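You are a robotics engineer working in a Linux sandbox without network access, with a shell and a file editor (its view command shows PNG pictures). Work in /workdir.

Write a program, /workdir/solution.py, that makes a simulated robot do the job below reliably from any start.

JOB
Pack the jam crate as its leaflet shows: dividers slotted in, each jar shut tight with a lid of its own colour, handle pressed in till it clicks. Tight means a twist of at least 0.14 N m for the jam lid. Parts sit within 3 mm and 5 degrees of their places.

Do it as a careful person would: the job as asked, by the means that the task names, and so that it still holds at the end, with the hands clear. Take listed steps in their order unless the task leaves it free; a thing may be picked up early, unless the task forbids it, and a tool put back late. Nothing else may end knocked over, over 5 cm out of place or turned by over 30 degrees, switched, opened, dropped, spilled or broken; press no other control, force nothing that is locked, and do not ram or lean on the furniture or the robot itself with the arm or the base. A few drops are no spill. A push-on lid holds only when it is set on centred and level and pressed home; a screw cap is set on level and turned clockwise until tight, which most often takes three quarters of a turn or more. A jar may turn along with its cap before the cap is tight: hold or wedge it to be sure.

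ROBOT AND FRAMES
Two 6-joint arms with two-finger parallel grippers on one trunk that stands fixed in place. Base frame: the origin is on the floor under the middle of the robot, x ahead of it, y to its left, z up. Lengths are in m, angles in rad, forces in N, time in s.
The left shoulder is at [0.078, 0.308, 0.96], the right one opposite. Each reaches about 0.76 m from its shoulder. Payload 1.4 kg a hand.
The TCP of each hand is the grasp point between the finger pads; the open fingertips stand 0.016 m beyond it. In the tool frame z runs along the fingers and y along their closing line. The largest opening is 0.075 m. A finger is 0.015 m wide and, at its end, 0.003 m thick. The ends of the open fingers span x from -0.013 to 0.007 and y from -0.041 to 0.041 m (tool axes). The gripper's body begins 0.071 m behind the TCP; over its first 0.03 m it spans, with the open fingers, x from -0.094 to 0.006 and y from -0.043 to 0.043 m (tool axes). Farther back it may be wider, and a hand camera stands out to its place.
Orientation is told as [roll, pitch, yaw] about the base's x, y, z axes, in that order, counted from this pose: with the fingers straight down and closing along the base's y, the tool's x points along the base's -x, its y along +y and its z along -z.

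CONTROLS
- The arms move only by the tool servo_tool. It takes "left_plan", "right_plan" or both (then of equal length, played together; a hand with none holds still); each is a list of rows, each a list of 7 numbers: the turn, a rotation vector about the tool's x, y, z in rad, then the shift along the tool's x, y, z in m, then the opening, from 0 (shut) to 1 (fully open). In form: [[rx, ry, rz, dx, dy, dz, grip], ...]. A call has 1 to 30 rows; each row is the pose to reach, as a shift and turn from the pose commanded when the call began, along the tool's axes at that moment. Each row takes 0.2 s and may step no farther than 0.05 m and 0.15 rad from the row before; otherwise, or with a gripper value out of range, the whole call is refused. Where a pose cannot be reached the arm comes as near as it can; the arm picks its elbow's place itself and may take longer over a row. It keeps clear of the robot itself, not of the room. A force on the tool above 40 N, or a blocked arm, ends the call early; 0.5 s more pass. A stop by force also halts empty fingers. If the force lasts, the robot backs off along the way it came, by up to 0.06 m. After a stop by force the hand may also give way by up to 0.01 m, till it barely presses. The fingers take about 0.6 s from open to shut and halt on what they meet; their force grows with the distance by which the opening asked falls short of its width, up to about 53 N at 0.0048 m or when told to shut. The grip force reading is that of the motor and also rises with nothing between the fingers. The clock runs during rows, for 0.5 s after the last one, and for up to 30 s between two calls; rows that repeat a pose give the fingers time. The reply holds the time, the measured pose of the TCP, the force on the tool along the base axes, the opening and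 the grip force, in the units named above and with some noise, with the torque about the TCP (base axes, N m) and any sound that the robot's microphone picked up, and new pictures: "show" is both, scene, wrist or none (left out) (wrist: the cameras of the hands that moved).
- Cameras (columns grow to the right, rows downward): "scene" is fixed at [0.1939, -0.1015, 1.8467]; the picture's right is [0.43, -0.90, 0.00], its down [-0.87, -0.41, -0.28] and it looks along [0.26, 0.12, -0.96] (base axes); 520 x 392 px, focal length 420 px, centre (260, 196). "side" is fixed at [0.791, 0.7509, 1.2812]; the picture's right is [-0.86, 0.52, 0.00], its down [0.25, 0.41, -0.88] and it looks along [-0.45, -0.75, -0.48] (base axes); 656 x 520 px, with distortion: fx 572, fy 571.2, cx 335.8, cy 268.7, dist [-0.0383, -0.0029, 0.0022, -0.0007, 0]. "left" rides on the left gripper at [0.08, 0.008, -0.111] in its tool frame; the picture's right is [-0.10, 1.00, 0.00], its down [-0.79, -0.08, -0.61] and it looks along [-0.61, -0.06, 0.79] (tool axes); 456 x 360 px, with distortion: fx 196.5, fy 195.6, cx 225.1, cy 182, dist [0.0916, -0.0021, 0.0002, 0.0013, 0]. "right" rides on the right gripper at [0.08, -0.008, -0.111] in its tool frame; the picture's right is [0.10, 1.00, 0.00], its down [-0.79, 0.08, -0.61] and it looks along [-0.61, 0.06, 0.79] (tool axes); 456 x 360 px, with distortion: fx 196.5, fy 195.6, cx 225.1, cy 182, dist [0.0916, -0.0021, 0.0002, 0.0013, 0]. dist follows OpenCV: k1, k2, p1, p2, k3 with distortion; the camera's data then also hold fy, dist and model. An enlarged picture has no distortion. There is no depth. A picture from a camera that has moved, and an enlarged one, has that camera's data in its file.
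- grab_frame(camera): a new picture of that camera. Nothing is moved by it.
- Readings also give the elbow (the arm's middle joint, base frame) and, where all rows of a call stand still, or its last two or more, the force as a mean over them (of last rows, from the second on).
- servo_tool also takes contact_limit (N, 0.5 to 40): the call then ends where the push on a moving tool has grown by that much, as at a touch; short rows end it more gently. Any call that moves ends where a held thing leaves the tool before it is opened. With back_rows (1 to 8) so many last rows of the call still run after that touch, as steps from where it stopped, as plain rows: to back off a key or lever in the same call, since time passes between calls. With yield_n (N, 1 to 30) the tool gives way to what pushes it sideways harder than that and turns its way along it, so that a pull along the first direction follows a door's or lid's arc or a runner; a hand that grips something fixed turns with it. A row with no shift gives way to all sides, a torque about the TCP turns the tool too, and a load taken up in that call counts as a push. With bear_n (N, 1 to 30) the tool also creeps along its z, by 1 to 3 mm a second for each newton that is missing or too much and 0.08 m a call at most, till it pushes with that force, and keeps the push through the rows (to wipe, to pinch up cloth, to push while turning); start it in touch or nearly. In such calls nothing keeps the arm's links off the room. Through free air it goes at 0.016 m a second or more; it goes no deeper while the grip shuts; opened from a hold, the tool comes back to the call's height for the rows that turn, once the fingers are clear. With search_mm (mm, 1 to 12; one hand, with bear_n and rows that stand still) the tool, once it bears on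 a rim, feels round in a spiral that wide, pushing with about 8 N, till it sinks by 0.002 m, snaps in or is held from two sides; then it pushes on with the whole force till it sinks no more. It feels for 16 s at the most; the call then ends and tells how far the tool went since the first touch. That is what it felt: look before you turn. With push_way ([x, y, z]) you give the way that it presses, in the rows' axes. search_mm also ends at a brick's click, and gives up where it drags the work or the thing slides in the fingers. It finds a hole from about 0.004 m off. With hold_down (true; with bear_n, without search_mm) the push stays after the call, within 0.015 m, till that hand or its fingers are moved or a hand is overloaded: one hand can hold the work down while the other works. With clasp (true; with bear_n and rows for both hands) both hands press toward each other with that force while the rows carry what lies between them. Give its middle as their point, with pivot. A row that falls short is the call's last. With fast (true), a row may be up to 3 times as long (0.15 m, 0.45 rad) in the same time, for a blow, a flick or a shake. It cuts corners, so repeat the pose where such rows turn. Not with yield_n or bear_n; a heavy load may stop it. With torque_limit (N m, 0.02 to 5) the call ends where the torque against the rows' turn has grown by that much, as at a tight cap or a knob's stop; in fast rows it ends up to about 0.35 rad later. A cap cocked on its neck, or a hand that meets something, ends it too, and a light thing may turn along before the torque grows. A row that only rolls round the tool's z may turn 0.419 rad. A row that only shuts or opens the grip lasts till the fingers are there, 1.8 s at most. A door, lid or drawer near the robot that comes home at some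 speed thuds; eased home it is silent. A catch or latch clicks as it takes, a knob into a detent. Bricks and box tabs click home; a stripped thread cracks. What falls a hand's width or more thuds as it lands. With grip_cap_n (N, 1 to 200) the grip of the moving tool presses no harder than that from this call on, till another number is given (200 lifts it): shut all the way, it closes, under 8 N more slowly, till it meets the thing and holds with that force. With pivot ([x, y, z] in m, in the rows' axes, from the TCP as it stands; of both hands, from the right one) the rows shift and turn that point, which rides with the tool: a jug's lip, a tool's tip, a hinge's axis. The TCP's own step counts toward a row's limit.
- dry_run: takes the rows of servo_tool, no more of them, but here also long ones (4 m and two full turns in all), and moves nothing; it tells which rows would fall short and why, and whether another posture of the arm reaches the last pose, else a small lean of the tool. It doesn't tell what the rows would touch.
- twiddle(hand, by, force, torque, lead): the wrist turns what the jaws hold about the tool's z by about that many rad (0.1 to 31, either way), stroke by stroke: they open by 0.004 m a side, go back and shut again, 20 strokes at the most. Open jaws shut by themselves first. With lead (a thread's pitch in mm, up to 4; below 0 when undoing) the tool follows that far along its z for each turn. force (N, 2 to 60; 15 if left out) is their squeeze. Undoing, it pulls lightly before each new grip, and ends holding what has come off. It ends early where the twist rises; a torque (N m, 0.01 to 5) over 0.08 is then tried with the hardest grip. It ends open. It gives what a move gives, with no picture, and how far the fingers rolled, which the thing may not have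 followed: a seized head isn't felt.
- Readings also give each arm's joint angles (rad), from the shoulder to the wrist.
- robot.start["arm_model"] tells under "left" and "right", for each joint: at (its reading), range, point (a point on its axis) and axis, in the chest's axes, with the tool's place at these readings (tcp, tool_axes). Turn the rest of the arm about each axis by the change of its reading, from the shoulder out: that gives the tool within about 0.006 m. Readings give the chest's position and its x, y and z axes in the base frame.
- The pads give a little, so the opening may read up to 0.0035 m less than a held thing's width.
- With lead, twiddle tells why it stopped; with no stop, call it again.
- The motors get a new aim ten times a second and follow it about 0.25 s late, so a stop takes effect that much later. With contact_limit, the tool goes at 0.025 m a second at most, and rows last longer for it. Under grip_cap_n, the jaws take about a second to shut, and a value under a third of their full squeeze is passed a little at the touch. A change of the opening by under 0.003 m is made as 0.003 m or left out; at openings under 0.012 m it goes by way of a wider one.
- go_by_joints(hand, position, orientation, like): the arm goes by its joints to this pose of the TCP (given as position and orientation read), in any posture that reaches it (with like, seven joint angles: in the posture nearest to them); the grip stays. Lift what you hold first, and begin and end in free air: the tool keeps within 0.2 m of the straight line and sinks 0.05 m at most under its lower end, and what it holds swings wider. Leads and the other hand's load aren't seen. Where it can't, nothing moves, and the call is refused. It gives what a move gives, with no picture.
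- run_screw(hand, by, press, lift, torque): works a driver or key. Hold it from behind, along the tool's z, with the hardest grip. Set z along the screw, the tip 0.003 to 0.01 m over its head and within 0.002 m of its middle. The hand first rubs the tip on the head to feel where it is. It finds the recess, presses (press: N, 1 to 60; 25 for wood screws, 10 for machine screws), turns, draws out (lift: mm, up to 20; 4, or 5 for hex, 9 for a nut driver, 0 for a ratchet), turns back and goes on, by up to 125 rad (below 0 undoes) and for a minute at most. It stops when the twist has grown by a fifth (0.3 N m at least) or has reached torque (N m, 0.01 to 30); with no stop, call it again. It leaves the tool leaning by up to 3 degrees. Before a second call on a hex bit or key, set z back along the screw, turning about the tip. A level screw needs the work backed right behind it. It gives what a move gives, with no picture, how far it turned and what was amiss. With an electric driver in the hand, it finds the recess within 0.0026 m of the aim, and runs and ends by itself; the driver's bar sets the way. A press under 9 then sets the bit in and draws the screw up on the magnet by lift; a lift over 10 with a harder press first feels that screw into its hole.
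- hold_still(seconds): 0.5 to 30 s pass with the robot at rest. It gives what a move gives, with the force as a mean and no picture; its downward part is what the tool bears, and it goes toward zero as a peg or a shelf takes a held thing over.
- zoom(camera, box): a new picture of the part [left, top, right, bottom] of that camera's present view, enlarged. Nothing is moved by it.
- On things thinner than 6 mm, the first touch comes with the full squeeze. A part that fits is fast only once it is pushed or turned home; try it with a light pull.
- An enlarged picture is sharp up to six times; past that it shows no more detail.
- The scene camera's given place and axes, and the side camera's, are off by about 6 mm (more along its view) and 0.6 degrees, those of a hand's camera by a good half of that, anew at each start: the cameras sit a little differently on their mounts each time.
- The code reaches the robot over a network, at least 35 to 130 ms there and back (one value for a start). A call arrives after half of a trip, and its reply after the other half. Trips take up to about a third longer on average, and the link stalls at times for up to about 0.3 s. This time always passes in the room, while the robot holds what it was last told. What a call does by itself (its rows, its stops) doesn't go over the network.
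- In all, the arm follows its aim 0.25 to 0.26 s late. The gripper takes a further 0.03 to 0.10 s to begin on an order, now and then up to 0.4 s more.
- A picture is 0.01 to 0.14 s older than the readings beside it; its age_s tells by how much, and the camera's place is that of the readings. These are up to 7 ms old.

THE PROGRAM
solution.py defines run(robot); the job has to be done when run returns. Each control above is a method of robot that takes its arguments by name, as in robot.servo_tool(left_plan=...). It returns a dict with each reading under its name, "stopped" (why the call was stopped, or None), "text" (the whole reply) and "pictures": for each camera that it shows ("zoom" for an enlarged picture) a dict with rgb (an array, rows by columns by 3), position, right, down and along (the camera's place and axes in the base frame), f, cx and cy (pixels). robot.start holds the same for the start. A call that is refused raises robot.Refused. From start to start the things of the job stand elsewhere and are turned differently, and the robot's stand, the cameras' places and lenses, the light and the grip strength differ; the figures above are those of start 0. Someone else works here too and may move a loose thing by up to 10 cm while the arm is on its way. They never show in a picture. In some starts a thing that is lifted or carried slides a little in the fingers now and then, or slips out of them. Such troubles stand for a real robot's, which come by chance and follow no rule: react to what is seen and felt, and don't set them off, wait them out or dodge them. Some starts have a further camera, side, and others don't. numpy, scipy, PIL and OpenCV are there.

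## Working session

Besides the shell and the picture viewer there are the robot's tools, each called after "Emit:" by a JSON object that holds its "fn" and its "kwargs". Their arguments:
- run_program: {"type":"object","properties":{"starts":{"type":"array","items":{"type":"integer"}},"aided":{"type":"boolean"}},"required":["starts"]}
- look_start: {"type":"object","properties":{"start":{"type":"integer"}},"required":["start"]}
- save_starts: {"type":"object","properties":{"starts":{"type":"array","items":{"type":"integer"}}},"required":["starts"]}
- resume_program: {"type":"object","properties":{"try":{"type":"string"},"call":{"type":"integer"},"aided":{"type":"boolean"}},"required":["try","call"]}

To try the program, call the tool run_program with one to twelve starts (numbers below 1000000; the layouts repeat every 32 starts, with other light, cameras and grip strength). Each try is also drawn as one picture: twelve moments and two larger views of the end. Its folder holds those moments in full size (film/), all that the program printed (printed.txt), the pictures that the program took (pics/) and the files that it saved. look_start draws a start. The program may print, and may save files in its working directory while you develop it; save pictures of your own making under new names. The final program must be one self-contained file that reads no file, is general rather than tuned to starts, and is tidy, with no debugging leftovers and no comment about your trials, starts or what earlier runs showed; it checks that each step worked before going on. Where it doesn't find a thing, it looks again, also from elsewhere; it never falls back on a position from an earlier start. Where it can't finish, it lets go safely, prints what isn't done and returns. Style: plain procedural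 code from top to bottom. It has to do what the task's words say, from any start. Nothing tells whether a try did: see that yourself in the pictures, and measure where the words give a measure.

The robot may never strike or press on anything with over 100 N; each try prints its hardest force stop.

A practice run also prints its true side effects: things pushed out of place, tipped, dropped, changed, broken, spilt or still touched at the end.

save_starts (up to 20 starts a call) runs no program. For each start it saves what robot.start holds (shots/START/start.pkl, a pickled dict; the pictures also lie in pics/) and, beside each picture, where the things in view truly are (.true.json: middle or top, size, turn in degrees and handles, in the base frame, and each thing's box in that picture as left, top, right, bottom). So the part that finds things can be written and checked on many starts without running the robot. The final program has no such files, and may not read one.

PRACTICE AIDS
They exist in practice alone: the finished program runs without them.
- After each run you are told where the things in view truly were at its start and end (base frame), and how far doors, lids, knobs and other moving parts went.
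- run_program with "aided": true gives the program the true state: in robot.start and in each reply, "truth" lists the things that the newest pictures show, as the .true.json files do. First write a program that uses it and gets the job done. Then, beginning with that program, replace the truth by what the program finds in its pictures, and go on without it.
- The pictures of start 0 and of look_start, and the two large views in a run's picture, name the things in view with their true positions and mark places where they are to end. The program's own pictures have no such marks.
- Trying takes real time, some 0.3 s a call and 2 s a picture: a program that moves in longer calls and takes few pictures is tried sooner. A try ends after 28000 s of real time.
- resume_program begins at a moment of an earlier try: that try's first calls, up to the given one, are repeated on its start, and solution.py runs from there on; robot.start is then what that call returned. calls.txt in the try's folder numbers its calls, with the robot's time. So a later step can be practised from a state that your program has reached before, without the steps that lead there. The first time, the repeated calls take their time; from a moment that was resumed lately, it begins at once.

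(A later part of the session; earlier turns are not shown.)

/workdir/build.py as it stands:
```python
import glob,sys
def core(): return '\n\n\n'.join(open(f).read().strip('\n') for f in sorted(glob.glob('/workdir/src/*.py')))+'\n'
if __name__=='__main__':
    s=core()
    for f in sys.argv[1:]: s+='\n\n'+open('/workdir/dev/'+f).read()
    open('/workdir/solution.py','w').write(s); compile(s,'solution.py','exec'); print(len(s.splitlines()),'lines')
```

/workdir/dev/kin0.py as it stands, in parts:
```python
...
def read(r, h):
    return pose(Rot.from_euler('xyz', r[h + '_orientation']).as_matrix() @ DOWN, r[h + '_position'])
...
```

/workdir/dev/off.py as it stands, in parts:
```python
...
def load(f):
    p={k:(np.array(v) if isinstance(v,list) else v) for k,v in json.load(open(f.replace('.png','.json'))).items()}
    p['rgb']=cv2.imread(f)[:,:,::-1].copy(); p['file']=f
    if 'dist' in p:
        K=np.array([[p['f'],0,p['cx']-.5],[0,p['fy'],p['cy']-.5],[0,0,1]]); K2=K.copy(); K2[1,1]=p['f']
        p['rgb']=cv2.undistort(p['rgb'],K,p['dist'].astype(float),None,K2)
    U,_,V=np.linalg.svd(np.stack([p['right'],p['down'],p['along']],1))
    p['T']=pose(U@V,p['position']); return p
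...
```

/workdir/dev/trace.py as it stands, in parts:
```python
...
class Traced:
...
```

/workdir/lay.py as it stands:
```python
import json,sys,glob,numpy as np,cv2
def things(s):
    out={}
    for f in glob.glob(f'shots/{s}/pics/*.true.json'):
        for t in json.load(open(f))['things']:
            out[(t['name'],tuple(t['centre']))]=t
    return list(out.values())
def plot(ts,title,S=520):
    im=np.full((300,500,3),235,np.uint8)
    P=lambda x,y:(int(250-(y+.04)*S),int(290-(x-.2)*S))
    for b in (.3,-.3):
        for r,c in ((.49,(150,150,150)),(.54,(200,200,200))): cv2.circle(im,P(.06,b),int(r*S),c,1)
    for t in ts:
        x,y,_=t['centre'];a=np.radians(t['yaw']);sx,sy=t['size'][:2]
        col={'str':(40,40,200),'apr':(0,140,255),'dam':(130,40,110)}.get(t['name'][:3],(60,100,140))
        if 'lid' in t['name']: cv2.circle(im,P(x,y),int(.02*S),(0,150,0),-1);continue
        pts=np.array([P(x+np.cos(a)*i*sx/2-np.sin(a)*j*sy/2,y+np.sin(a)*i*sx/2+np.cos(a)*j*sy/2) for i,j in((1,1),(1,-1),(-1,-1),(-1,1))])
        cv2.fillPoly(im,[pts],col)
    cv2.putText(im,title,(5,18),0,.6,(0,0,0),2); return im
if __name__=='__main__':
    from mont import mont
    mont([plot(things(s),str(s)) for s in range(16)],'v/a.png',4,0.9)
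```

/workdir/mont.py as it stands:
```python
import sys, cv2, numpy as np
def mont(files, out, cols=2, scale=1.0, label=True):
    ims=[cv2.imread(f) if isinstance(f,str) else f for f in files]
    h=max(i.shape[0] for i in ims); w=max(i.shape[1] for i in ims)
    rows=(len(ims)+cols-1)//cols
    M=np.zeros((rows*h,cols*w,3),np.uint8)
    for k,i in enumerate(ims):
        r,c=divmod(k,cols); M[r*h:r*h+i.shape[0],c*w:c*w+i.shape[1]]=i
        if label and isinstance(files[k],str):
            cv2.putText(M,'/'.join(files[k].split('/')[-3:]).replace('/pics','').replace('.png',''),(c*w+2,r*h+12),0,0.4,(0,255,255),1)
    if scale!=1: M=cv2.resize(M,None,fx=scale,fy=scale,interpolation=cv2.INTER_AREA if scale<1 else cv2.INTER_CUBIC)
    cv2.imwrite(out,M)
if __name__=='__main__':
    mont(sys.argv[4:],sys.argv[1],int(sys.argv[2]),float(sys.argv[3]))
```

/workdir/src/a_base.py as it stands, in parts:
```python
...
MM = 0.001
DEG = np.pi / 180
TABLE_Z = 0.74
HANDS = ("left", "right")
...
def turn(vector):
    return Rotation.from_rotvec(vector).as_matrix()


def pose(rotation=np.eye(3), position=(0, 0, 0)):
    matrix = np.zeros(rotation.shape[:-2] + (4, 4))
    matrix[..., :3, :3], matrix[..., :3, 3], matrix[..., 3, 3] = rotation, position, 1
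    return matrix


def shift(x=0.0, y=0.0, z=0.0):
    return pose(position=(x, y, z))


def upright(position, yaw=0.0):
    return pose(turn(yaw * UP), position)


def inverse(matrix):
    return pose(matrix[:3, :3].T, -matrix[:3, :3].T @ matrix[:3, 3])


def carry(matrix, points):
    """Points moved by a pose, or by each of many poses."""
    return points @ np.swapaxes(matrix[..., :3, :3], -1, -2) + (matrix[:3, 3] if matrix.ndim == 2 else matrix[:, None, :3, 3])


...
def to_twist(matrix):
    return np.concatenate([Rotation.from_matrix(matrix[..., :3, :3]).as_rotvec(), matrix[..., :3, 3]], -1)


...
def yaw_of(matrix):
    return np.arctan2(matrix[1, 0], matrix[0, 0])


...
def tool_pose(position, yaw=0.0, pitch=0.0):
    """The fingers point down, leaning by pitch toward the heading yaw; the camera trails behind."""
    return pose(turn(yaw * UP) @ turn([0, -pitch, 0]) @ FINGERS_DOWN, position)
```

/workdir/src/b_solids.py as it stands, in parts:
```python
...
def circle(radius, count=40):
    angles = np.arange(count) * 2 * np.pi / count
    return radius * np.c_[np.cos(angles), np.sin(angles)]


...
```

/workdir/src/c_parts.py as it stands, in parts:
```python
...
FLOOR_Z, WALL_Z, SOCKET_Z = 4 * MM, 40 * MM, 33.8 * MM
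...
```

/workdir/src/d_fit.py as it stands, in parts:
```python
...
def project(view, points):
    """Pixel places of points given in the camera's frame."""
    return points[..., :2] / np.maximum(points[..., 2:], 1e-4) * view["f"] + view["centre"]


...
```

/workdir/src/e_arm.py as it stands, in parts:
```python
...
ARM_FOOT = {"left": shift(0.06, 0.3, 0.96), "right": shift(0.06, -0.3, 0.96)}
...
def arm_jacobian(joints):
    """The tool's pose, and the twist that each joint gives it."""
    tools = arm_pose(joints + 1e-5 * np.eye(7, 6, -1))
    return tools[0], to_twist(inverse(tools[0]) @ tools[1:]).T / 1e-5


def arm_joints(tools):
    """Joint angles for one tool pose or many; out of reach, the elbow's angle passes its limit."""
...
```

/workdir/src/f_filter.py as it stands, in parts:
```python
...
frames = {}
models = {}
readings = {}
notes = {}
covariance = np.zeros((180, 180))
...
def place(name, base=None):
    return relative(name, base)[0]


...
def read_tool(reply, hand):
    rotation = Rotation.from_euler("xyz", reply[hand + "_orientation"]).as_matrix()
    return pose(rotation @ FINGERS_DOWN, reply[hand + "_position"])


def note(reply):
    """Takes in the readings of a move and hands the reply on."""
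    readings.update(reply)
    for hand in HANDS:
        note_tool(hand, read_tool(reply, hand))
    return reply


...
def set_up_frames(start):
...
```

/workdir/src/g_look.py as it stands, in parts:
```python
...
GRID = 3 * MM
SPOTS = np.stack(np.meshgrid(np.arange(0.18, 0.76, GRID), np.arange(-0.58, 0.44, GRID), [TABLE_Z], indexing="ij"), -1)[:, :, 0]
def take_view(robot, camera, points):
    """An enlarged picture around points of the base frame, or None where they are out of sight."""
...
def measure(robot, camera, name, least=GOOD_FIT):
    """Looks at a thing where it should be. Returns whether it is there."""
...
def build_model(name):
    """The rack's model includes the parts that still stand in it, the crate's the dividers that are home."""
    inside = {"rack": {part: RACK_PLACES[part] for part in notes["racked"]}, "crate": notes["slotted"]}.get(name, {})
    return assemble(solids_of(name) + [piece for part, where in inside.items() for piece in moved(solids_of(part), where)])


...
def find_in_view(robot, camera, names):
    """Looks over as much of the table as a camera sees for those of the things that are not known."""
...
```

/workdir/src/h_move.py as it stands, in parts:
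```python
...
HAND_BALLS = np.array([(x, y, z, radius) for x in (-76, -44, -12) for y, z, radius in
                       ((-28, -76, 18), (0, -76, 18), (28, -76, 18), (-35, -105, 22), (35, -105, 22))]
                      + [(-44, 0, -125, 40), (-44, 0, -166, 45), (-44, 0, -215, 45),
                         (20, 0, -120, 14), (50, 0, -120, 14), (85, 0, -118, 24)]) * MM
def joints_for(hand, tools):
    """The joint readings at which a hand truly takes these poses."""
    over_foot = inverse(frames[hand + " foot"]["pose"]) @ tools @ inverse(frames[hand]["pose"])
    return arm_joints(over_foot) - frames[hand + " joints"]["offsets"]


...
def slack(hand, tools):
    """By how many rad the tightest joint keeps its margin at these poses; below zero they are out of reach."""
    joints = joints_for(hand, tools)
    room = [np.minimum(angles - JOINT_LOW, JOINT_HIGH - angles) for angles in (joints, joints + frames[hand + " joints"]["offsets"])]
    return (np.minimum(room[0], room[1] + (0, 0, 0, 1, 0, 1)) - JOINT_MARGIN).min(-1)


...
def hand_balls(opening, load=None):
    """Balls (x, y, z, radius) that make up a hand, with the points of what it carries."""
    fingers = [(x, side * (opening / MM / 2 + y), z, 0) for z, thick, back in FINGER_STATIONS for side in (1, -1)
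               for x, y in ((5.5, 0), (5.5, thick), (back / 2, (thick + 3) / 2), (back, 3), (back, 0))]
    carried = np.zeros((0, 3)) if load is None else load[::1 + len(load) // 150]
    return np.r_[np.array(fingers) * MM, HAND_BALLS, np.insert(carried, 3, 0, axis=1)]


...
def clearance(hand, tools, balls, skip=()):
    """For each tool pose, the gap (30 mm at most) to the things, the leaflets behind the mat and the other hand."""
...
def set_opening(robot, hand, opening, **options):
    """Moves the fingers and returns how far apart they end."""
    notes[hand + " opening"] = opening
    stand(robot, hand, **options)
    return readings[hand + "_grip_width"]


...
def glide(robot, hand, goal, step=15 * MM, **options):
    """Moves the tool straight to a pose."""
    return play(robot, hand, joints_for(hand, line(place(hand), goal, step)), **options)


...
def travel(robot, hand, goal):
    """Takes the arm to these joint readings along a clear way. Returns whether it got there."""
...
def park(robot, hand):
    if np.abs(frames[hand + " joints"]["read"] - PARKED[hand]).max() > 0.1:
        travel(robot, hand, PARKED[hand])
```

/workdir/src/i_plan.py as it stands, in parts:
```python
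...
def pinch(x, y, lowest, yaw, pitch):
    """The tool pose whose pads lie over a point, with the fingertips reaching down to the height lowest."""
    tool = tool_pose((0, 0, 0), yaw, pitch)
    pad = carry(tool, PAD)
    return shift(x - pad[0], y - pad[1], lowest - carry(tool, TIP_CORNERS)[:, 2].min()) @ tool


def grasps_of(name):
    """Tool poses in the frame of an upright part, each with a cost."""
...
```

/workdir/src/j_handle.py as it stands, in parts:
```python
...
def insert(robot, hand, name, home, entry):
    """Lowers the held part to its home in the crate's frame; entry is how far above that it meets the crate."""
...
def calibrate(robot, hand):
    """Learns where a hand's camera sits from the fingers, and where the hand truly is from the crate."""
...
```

```bash
cd /workdir && ls runs/011_start4 | grep -v fit && cat > dev/st.py <<'E'
import sys; sys.path.insert(0,'/workdir'); sys.path.insert(0,'/workdir/dev')
import pickle, build, numpy as np
np.set_printoptions(precision=3, suppress=True, linewidth=200)
exec(compile(build.core(),'core','exec'))
def tw(T):
    t = to_twist(T); return np.r_[t[:3] / DEG, t[3:] / MM]
def load_state(path):
    f, m, n, c, k = pickle.load(open(path, 'rb'))
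    for t in (frames,models,notes): t.clear()
    frames.update(f); notes.update(n); covariance[:] = c
    for name in m: models[name] = build_model(name)
    for h in HANDS: readings[h+'_grip_width']=notes[h+' opening']
E
cat > t1.py <<'E'
exec(open('/workdir/dev/st.py').read())
import glob
fs=sorted(glob.glob('runs/011_start4/state*')); print(fs)
load_state(fs[1])
for n in models: print(n, place(n)[:3,3], round(yaw_of(place(n))/DEG))
name='long divider'
grasps,costs=grasps_of(name)
homes=[upright((0,0,FLOOR_Z),a) for a in (0,np.pi)]
for h in HANDS:
  for gi,g in enumerate(homes):
    for k in range(len(grasps)):
        e=[place(name)@grasps[k], place('crate')@g@grasps[k]]
        s=[slack(h,u@x) for x in e for u in (np.eye(4),shift(z=.05))]
        if min(s)>-0.25: print(h,gi,k,tw(grasps[k])[3:],np.array(s),joints_for(h,e[0]),joints_for(h,e[1]))
E
python3 t1.py | cut -c1-200 | head -60
```

```text
calls.txt
film
film.png
pics
printed.txt
solution.py
state0045.pkl
state0106.pkl
state0210.pkl
trace.txt
['runs/011_start4/state0045.pkl', 'runs/011_start4/state0106.pkl', 'runs/011_start4/state0210.pkl']
crate [ 0.469 -0.09   0.74 ] 91
rack [ 0.47  -0.325  0.74 ] 5
jar purple 1 [0.498 0.115 0.74 ] 4
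jar purple 2 [0.431 0.197 0.74 ] -3
jar red 1 [0.355 0.103 0.74 ] -9
jar orange 1 [0.32  0.209 0.74 ] 10
jar red 2 [0.519 0.195 0.74 ] -6
jar orange 2 [0.356 0.024 0.74 ] 19
lid purple 1 [ 0.342 -0.149  0.74 ] 0
lid purple 2 [ 0.321 -0.083  0.74 ] 0
lid red 1 [ 0.295 -0.356  0.74 ] 0
lid red 2 [0.282 0.067 0.74 ] 0
lid orange 1 [ 0.585 -0.17   0.74 ] 0
lid orange 2 [ 0.581 -0.061  0.74 ] 0
long divider [ 0.47  -0.325  0.746] 5
right 0 0 [-1.  0. 31.] [0.636 0.488 0.534 0.389] [-0.043  0.865 -0.154 -0.711 -0.005  0.141] [ 0.565  0.982 -0.374 -0.609  0.008  1.023]
right 0 1 [-1.781  0.    31.384] [0.78  0.627 0.611 0.464] [-0.048  0.782 -0.014 -0.855  0.007  0.145] [ 0.537  0.929 -0.288 -0.686  0.083  1.049]
right 0 2 [-2.548  0.    31.643] [0.922 0.764 0.683 0.535] [-0.053  0.708  0.116 -0.997  0.02   0.149] [ 0.507  0.885 -0.211 -0.758  0.16   1.074]
right 0 3 [-3.295  0.    31.775] [0.819 0.883 0.751 0.601] [-0.059  0.642  0.239 -1.14   0.034  0.152] [ 0.476  0.847 -0.142 -0.826  0.24   1.097]
right 0 4 [-4.018  0.    31.779] [0.702 0.765 0.815 0.664] [-0.065  0.584  0.355 -1.284  0.048  0.154] [ 0.445  0.817 -0.079 -0.89   0.322  1.118]
right 0 5 [-4.71   0.    31.656] [0.592 0.652 0.803 0.723] [-0.072  0.535  0.465 -1.432  0.064  0.155] [ 0.413  0.793 -0.023 -0.95   0.405  1.137]
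right 0 6 [-5.366  0.    31.406] [0.488 0.544 0.785 0.781] [-0.079  0.496  0.57  -1.583  0.08   0.154] [ 0.38   0.776  0.027 -1.009  0.49   1.155]
right 0 7 [-5.981  0.    31.032] [0.389 0.44  0.768 0.768] [-0.087  0.469  0.668 -1.741  0.097  0.153] [ 0.347  0.766  0.072 -1.065  0.577  1.172]
right 0 8 [-6.551  0.    30.535] [0.296 0.341 0.754 0.753] [-0.095  0.455  0.761 -1.906  0.114  0.15 ] [ 0.315  0.763  0.111 -1.12   0.664  1.186]
right 0 9 [-7.071  0.    29.92 ] [0.211 0.248 0.673 0.673] [-0.103  0.458  0.846 -2.081  0.132  0.145] [ 0.284  0.766  0.145 -1.174  0.753  1.198]
right 0 20 [-46.   0.  31.] [0.766 0.608 0.615 0.469] [-0.058  0.715  0.125 -0.841 -0.005  0.156] [ 0.481  0.894 -0.204 -0.69   0.007  1.108]
right 0 21 [-46.781   0.     31.384] [0.814 0.731 0.674 0.525] [-0.064  0.641  0.243 -0.971  0.008  0.161] [ 0.449  0.853 -0.141 -0.749  0.085  1.137]
right 0 22 [-47.548   0.     31.643] [0.701 0.765 0.728 0.577] [-0.071  0.573  0.357 -1.102  0.023  0.166] [ 0.417  0.818 -0.084 -0.803  0.166  1.165]
right 0 23 [-48.295   0.     31.775] [0.592 0.657 0.748 0.625] [-0.078  0.511  0.466 -1.236  0.039  0.17 ] [ 0.384  0.789 -0.033 -0.853  0.249  1.192]
right 0 24 [-49.018   0.     31.779] [0.486 0.551 0.722 0.67 ] [-0.086  0.457  0.571 -1.373  0.055  0.173] [ 0.349  0.767  0.013 -0.899  0.333  1.218]
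right 0 25 [-49.71    0.     31.656] [0.385 0.449 0.696 0.696] [-0.095  0.412  0.672 -1.514  0.073  0.175] [ 0.314  0.752  0.053 -0.942  0.419  1.244]
right 0 26 [-50.366   0.     31.406] [0.287 0.349 0.672 0.671] [-0.104  0.377  0.77  -1.662  0.092  0.176] [ 0.28   0.743  0.087 -0.981  0.507  1.268]
right 0 27 [-50.981   0.     31.032] [0.194 0.251 0.647 0.646] [-0.114  0.354  0.863 -1.819  0.112  0.176] [ 0.245  0.741  0.117 -1.016  0.595  1.293]
right 0 28 [-51.551   0.     30.535] [0.106 0.157 0.622 0.622] [-0.124  0.348  0.951 -1.986  0.133  0.173] [ 0.211  0.745  0.14  -1.048  0.684  1.318]
right 0 29 [-52.071   0.     29.92 ] [0.024 0.067 0.597 0.597] [-0.136  0.361  1.033 -2.167  0.155  0.169] [ 0.178  0.755  0.159 -1.076  0.774  1.343]
right 0 40 [44.  0. 31.] [0.398 0.311 0.299 0.203] [-0.031  1.051 -0.512 -0.539 -0.005  0.128] [ 0.642  1.102 -0.611 -0.493  0.009  0.946]
right 0 41 [43.219  0.    31.384] [0.584 0.486 0.422 0.336] [-0.035  0.948 -0.326 -0.709  0.006  0.132] [ 0.616  1.032 -0.488 -0.596  0.08   0.97 ]
right 0 42 [42.452  0.    31.643] [0.745 0.644 0.528 0.447] [-0.039  0.86  -0.165 -0.869  0.018  0.135] [ 0.589  0.974 -0.382 -0.689  0.154  0.991]
right 0 43 [41.705  0.    31.775] [0.89  0.796 0.621 0.545] [-0.044  0.784 -0.02  -1.024  0.03   0.137] [ 0.562  0.925 -0.289 -0.776  0.23   1.01 ]
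right 0 44 [40.982  0.    31.779] [0.944 0.946 0.704 0.632] [-0.049  0.718  0.114 -1.178  0.043  0.138] [ 0.533  0.884 -0.206 -0.859  0.308  1.026]
right 0 45 [40.29   0.    31.656] [0.82  0.879 0.778 0.712] [-0.054  0.663  0.237 -1.333  0.057  0.138] [ 0.503  0.852 -0.132 -0.938  0.389  1.041]
right 0 46 [39.634  0.    31.406] [0.705 0.759 0.845 0.784] [-0.06   0.619  0.352 -1.489  0.071  0.137] [ 0.473  0.827 -0.065 -1.015  0.47   1.052]
right 0 47 [39.019  0.    31.032] [0.598 0.647 0.872 0.85 ] [-0.066  0.585  0.459 -1.65   0.085  0.135] [ 0.443  0.809 -0.004 -1.091  0.554  1.061]
right 0 48 [38.449  0.    30.535] [0.5   0.541 0.787 0.787] [-0.072  0.565  0.558 -1.815  0.1    0.132] [ 0.413  0.798  0.05  -1.167  0.638  1.067]
right 0 49 [37.929  0.    29.92 ] [0.409 0.442 0.702 0.702] [-0.078  0.559  0.648 -1.986  0.115  0.127] [ 0.384  0.794  0.099 -1.245  0.724  1.068]
right 1 0 [-1.  0. 31.] [ 0.636  0.488 -0.011 -0.01 ] [-0.043  0.865 -0.154 -0.711 -0.005  0.141] [ 0.398  0.836 -0.093 -0.74  -0.    -1.951]
right 1 1 [-1.781  0.    31.384] [ 0.78   0.627 -0.045 -0.044] [-0.048  0.782 -0.014 -0.855  0.007  0.145] [ 0.43   0.86  -0.155 -0.667 -0.08  -1.985]
right 1 2 [-2.548  0.    31.643] [ 0.922  0.764 -0.081 -0.08 ] [-0.053  0.708  0.116 -0.997  0.02   0.149] [ 0.462  0.893 -0.226 -0.588 -0.156 -2.021]
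right 1 3 [-3.295  0.    31.775] [ 0.819  0.883 -0.12  -0.119] [-0.059  0.642  0.239 -1.14   0.034  0.152] [ 0.493  0.934 -0.305 -0.503 -0.23  -2.06 ]
right 1 4 [-4.018  0.    31.779] [ 0.702  0.765 -0.163 -0.162] [-0.065  0.584  0.355 -1.284  0.048  0.154] [ 0.524  0.984 -0.397 -0.409 -0.301 -2.103]
right 1 5 [-4.71   0.    31.656] [ 0.592  0.652 -0.208 -0.207] [-0.072  0.535  0.465 -1.432  0.064  0.155] [ 0.552  1.044 -0.502 -0.306 -0.369 -2.148]
right 1 20 [-46.   0.  31.] [ 0.766  0.608 -0.103 -0.102] [-0.058  0.715  0.125 -0.841 -0.005  0.156] [ 0.49   0.904 -0.224 -0.678  0.001 -2.043]
right 1 21 [-46.781   0.     31.384] [ 0.814  0.731 -0.134 -0.133] [-0.064  0.641  0.243 -0.971  0.008  0.161] [ 0.519  0.939 -0.307 -0.588 -0.075 -2.074]
right 1 22 [-47.548   0.     31.643] [ 0.701  0.765 -0.168 -0.167] [-0.071  0.573  0.357 -1.102  0.023  0.166] [ 0.548  0.984 -0.401 -0.491 -0.148 -2.108]
right 1 23 [-48.295   0.     31.775] [ 0.592  0.657 -0.205 -0.204] [-0.078  0.511  0.466 -1.236  0.039  0.17 ] [ 0.577  1.04  -0.511 -0.385 -0.218 -2.145]
right 1 24 [-49.018   0.     31.779] [ 0.486  0.551 -0.245 -0.244] [-0.086  0.457  0.571 -1.373  0.055  0.173] [ 0.604  1.11  -0.643 -0.266 -0.285 -2.185]
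right 1 40 [44.  0. 31.] [0.398 0.311 0.088 0.089] [-0.031  1.051 -0.512 -0.539 -0.005  0.128] [ 0.299  0.786  0.002 -0.785 -0.002 -1.852]
right 1 41 [43.219  0.    31.384] [0.584 0.486 0.052 0.053] [-0.035  0.948 -0.326 -0.709  0.006  0.132] [ 0.334  0.801 -0.043 -0.728 -0.084 -1.888]
right 1 42 [42.452  0.    31.643] [0.745 0.644 0.014 0.014] [-0.039  0.86  -0.165 -0.869  0.018  0.135] [ 0.368  0.824 -0.095 -0.665 -0.164 -1.926]
```

```bash
cd /workdir && python3 lay.py
```

```text
(no output)
```

View /workdir/v/a.png

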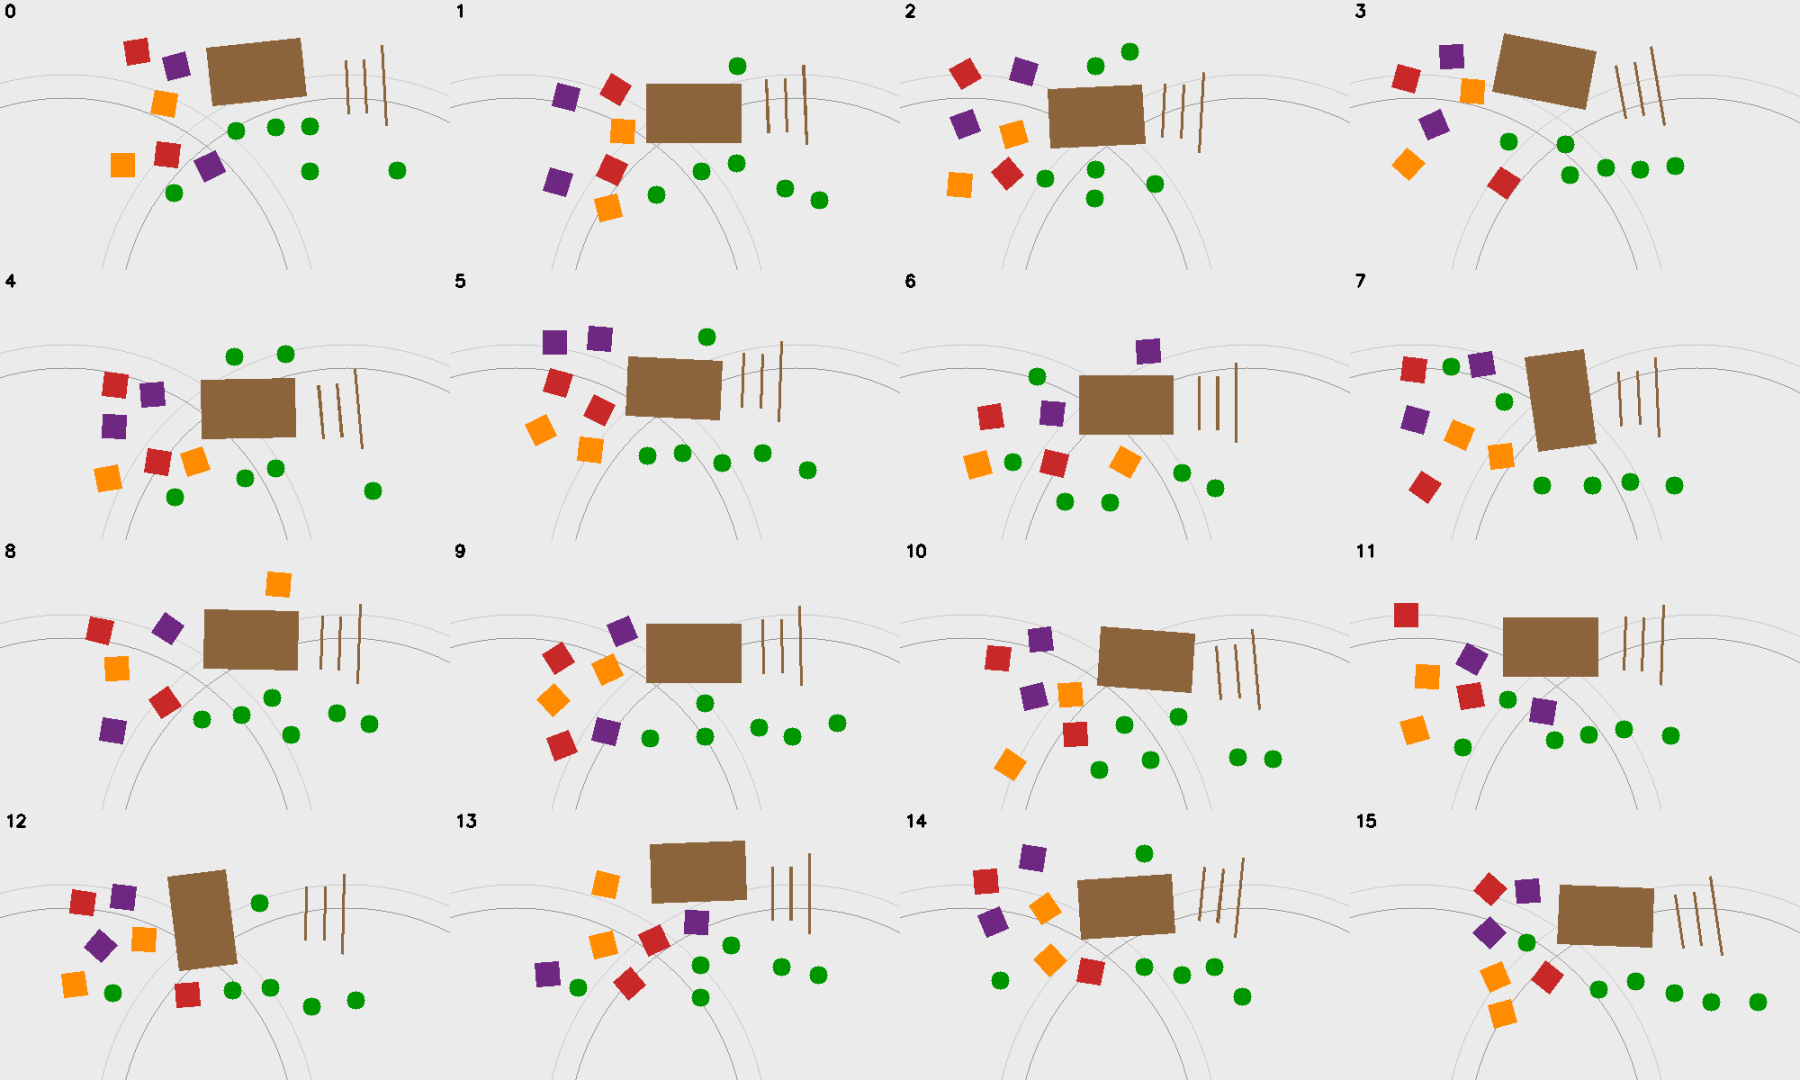

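```bash
cd /workdir && cat > t2.py <<'E'
exec(open('/workdir/dev/st.py').read())
import glob
fs=sorted(glob.glob('runs/011_start4/state*'))
load_state(fs[1])
name='long divider'
grasps,costs=grasps_of(name)
balls=hand_balls(18*MM); nf=len(balls)-len(HAND_BALLS)
for k in list(range(0,10,2))+list(range(20,30,2)):
    e=np.array([place(name)@grasps[k], place('crate')@upright((0,0,FLOOR_Z))@grasps[k]])
    print(k, clearance('right',e,balls[:nf],[name])/MM, clearance('right',e,balls[nf:],[name])/MM)
E
python3 t2.py; ls runs/011_start4/film | head -30; python3 - <<'E'
import cv2
im=cv2.imread('/workdir/runs/011_start4/film.png'); print(im.shape)
E
```

```text
0 [5.  5.5] [-6.838 26.814]
2 [4.931 8.424] [-6.946 30.   ]
4 [ 4.863 11.897] [-6.877 30.   ]
6 [ 4.8   10.371] [-6.307 30.   ]
8 [4.743 8.022] [-13.732  22.914]
20 [ 5.  -1.5] [-6.838 30.   ]
22 [6.519 0.768] [-6.946 30.   ]
24 [7.993 3.054] [-6.877 30.   ]
26 [8.971 4.608] [-13.661  30.   ]
28 [1.8   5.174] [-9.8 30. ]
00_0s.png
01_23s.png
02_38s.png
03_61s.png
04_74s.png
05_91s.png
06_102s.png
07_124s.png
08_139s.png
09_164s.png
10_187s.png
11_218s.png
(1000, 1280, 3)
```

View /workdir/runs/011_start4/film.png

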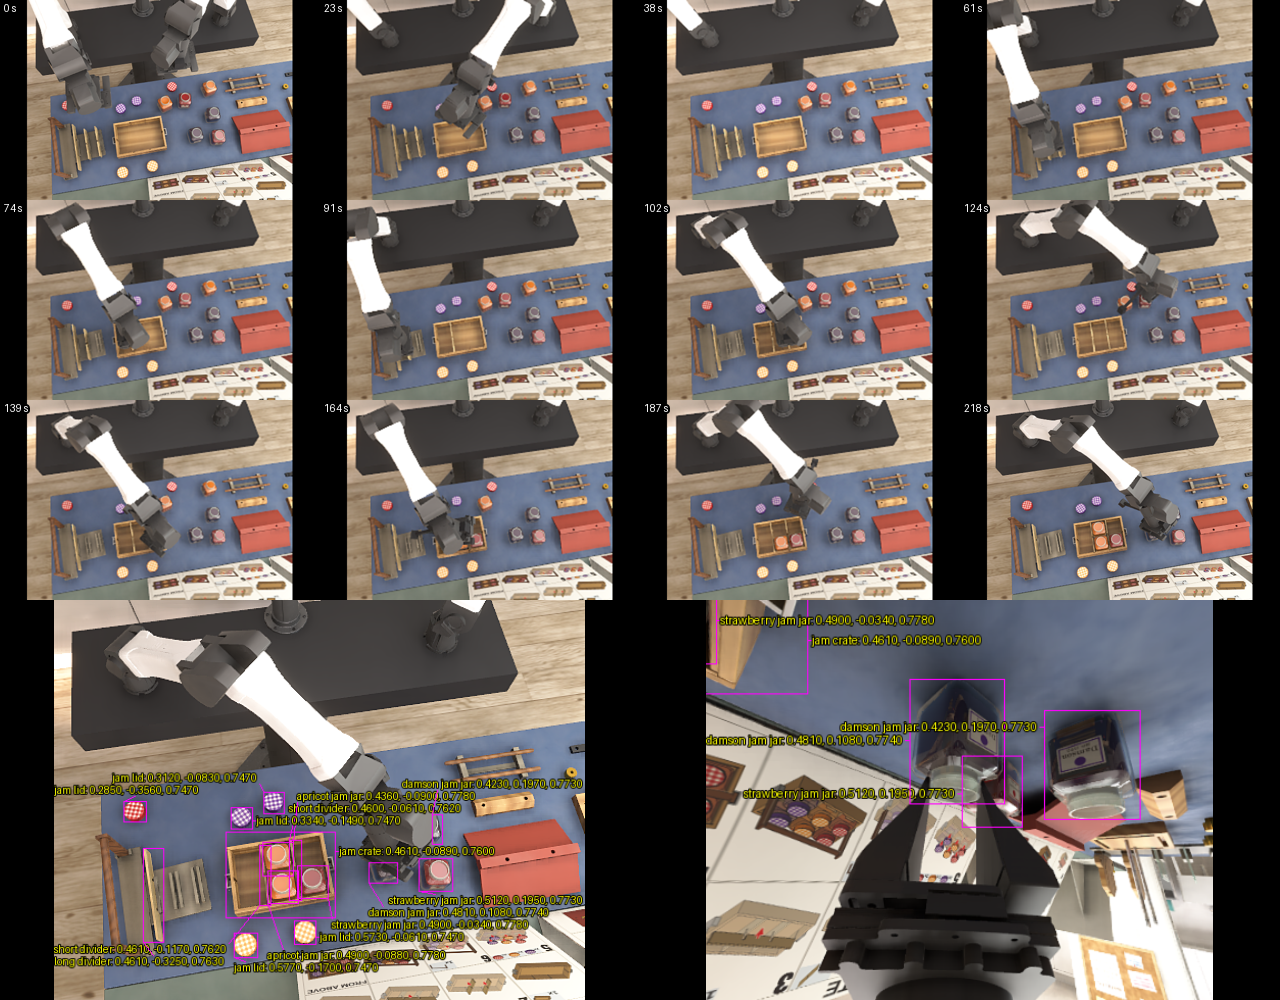

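```bash
cd /workdir && ls shots/*/pics/*side.png | tr '\n' ' '; sed -n 40,50p runs/011_start4/calls.txt | cut -c1-150; cat > dev/e8.py <<'E'
def run(robot):
    robot = Traced(robot); set_up_frames(robot.start)
    for h in HANDS: park(robot,h)
    find_in_view(robot,'scene',['crate','rack'])
    h='right'
    calibrate(robot,h)
    out=[]
    def shot(tag):
        pts=carry(place(h),np.array([(x,y,z) for x in(-.1,.1) for y in (-.06,.06) for z in (-.2,.02)]))
        v=take_view(robot,'side',pts); out.append((tag,v,place(h,'side camera'),readings[h+'_grip_width']))
    measure(robot,'side','crate'); measure(robot,'side','rack')
    eye=place('side camera')[:3,3]; p=np.array([.42,-.02,1.02]); d=p-eye; a=np.arctan2(d[1],d[0])
    for tag,T in (('front',tool_pose(p,a+np.pi,-15*DEG)),('side',tool_pose(p,a+np.pi/2,0)@pose(turn([-0.25,0,0])))):
        print(tag,slack(h,T[None]))
        travel(robot,h,joints_for(h,T))
        for o in (0.075,0.015):
            set_opening(robot,h,o); shot(tag)
    pickle.dump(out,open('hand.pkl','wb'))
    # stiffness
    data=[]
    set_opening(robot,h,0)
    for p,yaw,pitch in (((.45,-.45,TABLE_Z),0,15*DEG),):
        pass
    bare=cv2.distanceTransform(notes['bare'].astype(np.uint8),cv2.DIST_L2,5)*GRID
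    ok=(bare>.03)&(SPOTS[...,1]<-.05)&(np.hypot(SPOTS[...,0]-.06,SPOTS[...,1]+.3)<.47)
    cand=SPOTS[ok]; r=np.hypot(cand[:,0]-.06,cand[:,1]+.3)
    p=cand[r.argmax()]; print(p)
    for yaw,pitch in ((0.3,15*DEG),(1.6,20*DEG)):
        T=pinch(p[0],p[1],TABLE_Z,yaw,pitch)
        if not travel(robot,h,joints_for(h,shift(z=.05)@T)): print('no way'); continue
        glide(robot,h,shift(z=.003)@T)
        cmd=read_tool(readings,h)
        for dx,dy,dz in [(0,0,-4)]*7+[(3,0,0)]*2+[(-3,0,0)]*4+[(3,0,0)]*2+[(0,3,0)]*2+[(0,-3,0)]*4+[(0,3,0)]*2+[(0,0,4)]*8:
            new=shift(dx*MM,dy*MM,dz*MM)@cmd
            r=note(robot.servo_tool(right_plan=[[*to_twist(inverse(cmd)@new),0]]*2)); cmd=new
            data.append((cmd,read_tool(r,h),np.array(r['right_wrist_force']),np.array(r['right_wrist_torque']),r['stopped']))
        glide(robot,h,shift(z=.05)@place(h))
    pickle.dump(data,open('stiff.pkl','wb'))
E
python3 build.py trace.py e8.py
```

```text
shots/0/pics/000_side.png shots/1/pics/000_side.png shots/10/pics/000_side.png shots/11/pics/000_side.png shots/12/pics/000_side.png shots/13/pics/000_side.png shots/14/pics/000_side.png shots/15/pics/000_side.png shots/2/pics/000_side.png shots/3/pics/000_side.png shots/4/pics/000_side.png shots/5/pics/000_side.png shots/6/pics/000_side.png shots/7/pics/000_side.png shots/8/pics/000_side.png shots/9/pics/000_side.png 40 45.4 s zoom
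41 48.2 s servo_tool
42 48.4 s zoom
43 52.1 s servo_tool
44 52.3 s zoom
45 57.1 s servo_tool
46 61.2 s servo_tool
47 61.4 s zoom
48 61.6 s zoom
49 62.9 s servo_tool
50 63.0 s zoom
1193 lines
```

Emit:
{"fn": "run_program", "kwargs": {"starts": [0]}}

```text
start 0: the program ran to its end; ended at 111 s after 97 calls; force stops 0; side effects: none; picture: runs/012_start0/film.png
truly, at the start (base frame, m): jam crate middle [0.604, -0.107, 0.76], turned -84.0 degrees; short divider middle [0.571, -0.301, 0.763], turned 3.0 degrees; short divider middle [0.573, -0.34, 0.763], turned 3.0 degrees; long divider middle [0.575, -0.38, 0.763], turned 3.0 degrees; strawberry jam jar middle [0.427, 0.083, 0.773], turned -98.0 degrees; strawberry jam jar middle [0.647, 0.148, 0.773], turned 8.0 degrees; apricot jam jar middle [0.536, 0.089, 0.773], turned -10.0 degrees; apricot jam jar middle [0.405, 0.178, 0.773], turned 179.0 degrees; damson jam jar middle [0.616, 0.064, 0.773], turned -76.0 degrees; damson jam jar middle [0.402, -0.008, 0.773], turned 26.0 degrees; jam lid middle [0.478, -0.064, 0.747], turned -73.0 degrees; jam lid middle [0.393, -0.408, 0.747], turned -166.0 degrees; jam lid middle [0.346, 0.069, 0.747], turned -41.0 degrees; jam lid middle [0.487, -0.221, 0.747], turned 148.0 degrees; jam lid middle [0.392, -0.221, 0.747], turned -11.0 degrees; jam lid middle [0.485, -0.148, 0.747], turned -23.0 degrees
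truly, at the end (base frame, m): jam crate middle [0.604, -0.107, 0.76], turned -84.0 degrees; short divider middle [0.571, -0.301, 0.763], turned 3.0 degrees; short divider middle [0.573, -0.34, 0.763], turned 3.0 degrees; long divider middle [0.575, -0.38, 0.763], turned 3.0 degrees; strawberry jam jar middle [0.427, 0.083, 0.773], turned -98.0 degrees; strawberry jam jar middle [0.647, 0.148, 0.773], turned 8.0 degrees; apricot jam jar middle [0.536, 0.089, 0.773], turned -10.0 degrees; apricot jam jar middle [0.405, 0.178, 0.773], turned 179.0 degrees; damson jam jar middle [0.616, 0.064, 0.773], turned -76.0 degrees; damson jam jar middle [0.402, -0.008, 0.773], turned 26.0 degrees; jam lid middle [0.478, -0.064, 0.747], turned -73.0 degrees; jam lid middle [0.393, -0.408, 0.747], turned -166.0 degrees; jam lid middle [0.346, 0.069, 0.747], turned -41.0 degrees; jam lid middle [0.487, -0.221, 0.747], turned 148.0 degrees; jam lid middle [0.392, -0.221, 0.747], turned -11.0 degrees; jam lid middle [0.485, -0.148, 0.747], turned -23.0 degrees
front [-1.2]
side [-0.1]
[ 0.5 -0.2  0.7]
```

```bash
cd /workdir && cat > t3.py <<'E'
exec(open('/workdir/dev/st.py').read())
from mont import mont
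out=pickle.load(open('runs/012_start0/hand.pkl','rb'))
ims=[]
for tag,v,T,w in out:
    im=v['image'][:,:,::-1].clip(0,255).astype(np.uint8).copy()
    im=(255*(im/255.)**0.55).astype(np.uint8)
    for x,y,z,r in hand_balls(w):
        c=carry(T,np.array([x,y,z])); u=project(v,c)
        cv2.circle(im,tuple(int(a) for a in u),max(1,int(r*v['f']/c[2])),(0,255,0),1)
    ims.append(im)
mont(ims,'v/a.png',2,1.0)
d=pickle.load(open('runs/012_start0/stiff.pkl','rb'))
foot=inverse(ARM_FOOT['right'])
DQ=[];TAU=[]
for cmd,rd,F,M,st in d:
    q=arm_joints(foot@rd); qc=arm_joints(foot@cmd); T,J=arm_jacobian(q)
    tau=J.T@np.r_[T[:3,:3].T@M,T[:3,:3].T@F]
    DQ.append(qc-q);TAU.append(tau)
    print(((cmd-rd)[:3,3]/MM).round(1),((rd-d[0][1])[:3,3]/MM).round(1),F,M,((qc-q)/DEG).round(2),tau.round(2),st)
DQ=np.array(DQ);TAU=np.array(TAU);n=len(d)//2
for s in (slice(0,n),slice(n,None)):
  print([np.polyfit(DQ[s,j],-TAU[s,j],1).round(1) for j in range(6)])
E
python3 t3.py | cut -c1-190 | sed -n '1,31p;63,70p'
```

```text
[-0.4 -0.4 -1.1] [0. 0. 0.] [-0.7 -0.9  2.3] [ 0.04 -0.1   0.  ] [-0.07  0.03  0.23 -0.26  0.03 -0.1 ] [-0.37 -0.96 -0.35  0.07 -0.09  0.03] None
[-0.4 -0.2 -5. ] [ 0.  -0.2 -0.1] [-1.6 -0.3  3.4] [-0.03 -0.08  0.01] [-0.04  0.48  0.35 -0.84  0.03 -0.13] [-0.03 -1.25 -0.28  0.29 -0.02  0.01] None
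[-0.4 -0.3 -8.9] [ 0.  -0.1 -0.2] [-2.9 -1.1  5.7] [-0.03 -0.05 -0.01] [-0.05  0.93  0.47 -1.41  0.03 -0.12] [-0.34 -1.96 -0.28  0.64 -0.11  0.  ] None
[ -0.2  -0.6 -12.8] [-0.2  0.2 -0.3] [-6.5 -1.1  8.8] [0.02 0.07 0.04] [-0.09  1.43  0.5  -1.93  0.04 -0.08] [-0.06 -2.49  0.41  1.6   0.07 -0.02] None
[ -0.3  -0.6 -17. ] [-0.1  0.2 -0.1] [-3.3  0.3  8.2] [ 0.01 -0.08 -0.01] [-0.09  1.91  0.64 -2.56  0.04 -0.08] [ 0.33 -3.06 -0.81  0.64  0.19 -0.07] None
[ -0.4  -0.9 -20.9] [ 0.   0.5 -0.2] [-0.5 -0.6  9.1] [-0.03 -0.03  0.  ] [-0.13  2.36  0.77 -3.13  0.05 -0.04] [-0.24 -3.95 -1.93  0.03 -0.04  0.01] None
[ -0.3  -0.6 -24.7] [-0.1  0.2 -0.4] [-6.4 -1.3 11.2] [-0.04 -0.06  0.01] [-0.09  2.87  0.77 -3.63  0.04 -0.08] [-0.19 -3.69 -0.29  1.43 -0.03 -0.02] None
[  2.6  -0.9 -24.6] [ 0.   0.5 -0.5] [-12.3  -1.1  11.7] [-0.08 -0.12 -0.02] [-0.18  2.72  1.02 -4.53  0.1  -0.01] [ 0.25 -2.77  1.64  2.84  0.08 -0.11] None
[  5.2   0.  -24.9] [ 0.4 -0.4 -0.2] [-6.3  0.2 11.7] [-0.06 -0.03  0.01] [-0.1   2.83  0.85 -5.    0.05 -0.05] [ 0.49 -3.94 -0.47  1.46  0.2  -0.09] None
[  2.4  -0.3 -24.9] [ 0.2 -0.1 -0.2] [-1.7 -0.6 11.6] [-0.07  0.01 -0.01] [-0.08  2.45  1.62 -5.16  0.03 -0.01] [-0.18 -4.78 -2.01  0.4  -0.03 -0.02] None
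[ -0.3  -0.4 -24.8] [-0.1  0.  -0.3] [-1.5 -0.7 11.8] [-0.1   0.07 -0.01] [-0.07  2.42  1.69 -4.63  0.04 -0.11] [-0.24 -4.84 -2.07  0.39 -0.07 -0.02] None
[ -3.   -0.5 -24.6] [-0.4  0.1 -0.5] [-1.1 -0.7 11.3] [-0.1   0.06  0.  ] [-0.03  2.52  1.45 -3.75 -0.   -0.13] [-0.25 -4.7  -2.12  0.25 -0.08  0.  ] None
[ -5.7  -0.6 -24.6] [-0.7  0.2 -0.5] [-0.3 -1.1 10.7] [-0.05  0.09  0.01] [-0.02  2.35  1.81 -3.52  0.06 -0.12] [-0.48 -4.56 -2.24  0.08 -0.12  0.03] None
[ -2.9  -0.5 -24.5] [-0.5  0.1 -0.6] [-4.9 -0.5 11.4] [-0.03 -0.1   0.02] [-0.05  2.89  0.68 -2.94  0.07 -0.1 ] [ 0.1  -4.14 -0.95  0.97  0.08 -0.02] None
[ -0.2  -0.5 -24.6] [-0.2  0.1 -0.5] [-4.9 -0.8 11.6] [ 0.   -0.03  0.01] [-0.09  2.78  0.92 -3.81  0.05 -0.09] [-0.05 -4.16 -0.92  1.08  0.07 -0.04] None
[ -0.1   2.  -24.2] [-0.3  0.6 -0.9] [-5.2 -2.  10.7] [0.01 0.03 0.05] [ 0.13  2.79  0.81 -3.77  0.22 -0.41] [-0.54 -3.61 -0.49  1.26 -0.11  0.04] None
[  0.    4.7 -24.1] [-0.4  0.9 -1. ] [-5.  -2.1 11.5] [ 0.   -0.01  0.09] [ 0.31  2.81  0.76 -3.82  0.57 -0.7 ] [-0.56 -4.04 -0.78  1.17 -0.14  0.1 ] None
[ -0.1   2.  -24.2] [-0.3  0.6 -0.9] [-3.6 -2.1 11.7] [-0.09 -0.01  0.02] [ 0.01  2.73  0.93 -3.89  0.6  -0.29] [-0.72 -4.4  -1.32  0.84 -0.27  0.06] None
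[ -0.1   0.1 -24.5] [-0.3 -0.5 -0.6] [-3.5 -0.3 11.2] [-0.1   0.03  0.01] [-0.22  2.73  1.02 -3.96  0.65 -0.06] [ 0.09 -4.21 -1.27  0.81  0.01 -0.02] None
[ -0.5  -1.8 -24.6] [ 0.1 -1.6 -0.5] [-2.6 -0.3 11.7] [-0.13 -0.02 -0.05] [-0.37  2.59  1.31 -4.12  0.48  0.19] [-0.03 -4.66 -1.76  0.54 -0.05 -0.06] None
[ -0.5  -4.  -24.4] [ 0.1 -2.4 -0.7] [-1.   0.4 11.7] [-0.14  0.08 -0.08] [-0.47  2.56  1.29 -4.    0.04  0.34] [ 0.16 -4.9  -2.26  0.23  0.05 -0.12] None
[ -0.3  -2.  -24.3] [-0.1 -1.4 -0.8] [-2.8  0.4 11.9] [-0.08 -0.04 -0.03] [-0.23  2.63  1.14 -3.94 -0.02  0.05] [ 0.33 -4.75 -1.79  0.54  0.14 -0.09] None
[ -0.1  -0.8 -24.5] [-0.3  0.4 -0.6] [-10.6  -1.6  10.9] [-0.01 -0.11  0.08] [-0.14  2.62  1.21 -4.13  0.04 -0.27] [ 0.01 -2.74  1.25  2.42  0.05  0.01] None
[ -0.2  -0.6 -20.9] [-0.2  0.2 -0.2] [-2.9 -1.1  9.7] [-0.02  0.04 -0.03] [-0.08  2.24  1.01 -3.46 -0.05 -0.32] [-0.35 -3.65 -1.11  0.7  -0.06 -0.04] None
[  0.   -0.5 -16.8] [-0.4  0.1 -0.3] [-1.1 -0.9  8.7] [-0.04  0.07  0.05] [-0.07  1.79  0.85 -2.83 -0.05 -0.32] [-0.29 -3.54 -1.5   0.3  -0.07  0.05] None
[  0.   -0.5 -12.9] [-0.4  0.1 -0.2] [-0.4 -0.3  6.6] [-0.03  0.07 -0.02] [-0.07  1.32  0.76 -2.28 -0.05 -0.32] [-0.13 -2.77 -1.3   0.13 -0.01 -0.03] None
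[-0.4 -0.5 -9.5] [0.  0.1 0.4] [ 5.  -0.2  2.2] [0.01 0.03 0.  ] [-0.07  0.82  0.85 -1.87 -0.05 -0.33] [-0.41 -1.96 -2.27 -1.19 -0.11  0.05] None
[-0.3 -0.4 -5.2] [-0.1  0.   0.1] [ 1.3 -0.7  3.9] [0.01 0.15 0.  ] [-0.06  0.35  0.67 -1.22 -0.05 -0.34] [-0.4  -1.83 -1.19 -0.18 -0.08  0.02] None
[-0.3 -0.2 -1.3] [-0.1 -0.2  0.2] [1.3 0.  1. ] [-0.04  0.11  0.01] [-0.04 -0.14  0.62 -0.73 -0.02 -0.25] [-0.07 -0.59 -0.58 -0.21 -0.04  0.02] None
[-0.3 -0.5  2.5] [-0.1  0.1  0.4] [0.9 0.3 0.1] [-0.01 -0.01 -0.02] [-0.11 -0.56  0.47 -0.14  0.08 -0.29] [ 0.06 -0.24 -0.37 -0.24  0.02 -0.02] None
[ 0.2 -0.5  6.3] [-0.6  0.1  0.6] [ 1.6  1.  -1. ] [-0.01  0.03 -0.03] [-0.08 -0.94  0.23  0.4  -0.03 -0.32] [ 0.33  0.13 -0.35 -0.38  0.11 -0.05] None
[array([72.6,  0.2]), array([67.4,  1. ]), array([68.8, -0.1]), array([16.6,  0.2]), array([10.3, -0. ]), array([11.1,  0. ])]
[array([73.1, -0.1]), array([64.9,  1. ]), array([72.9,  0.2]), array([17.4,  0.3]), array([ 1.7, -0.1]), array([ 7.2, -0. ])]
```

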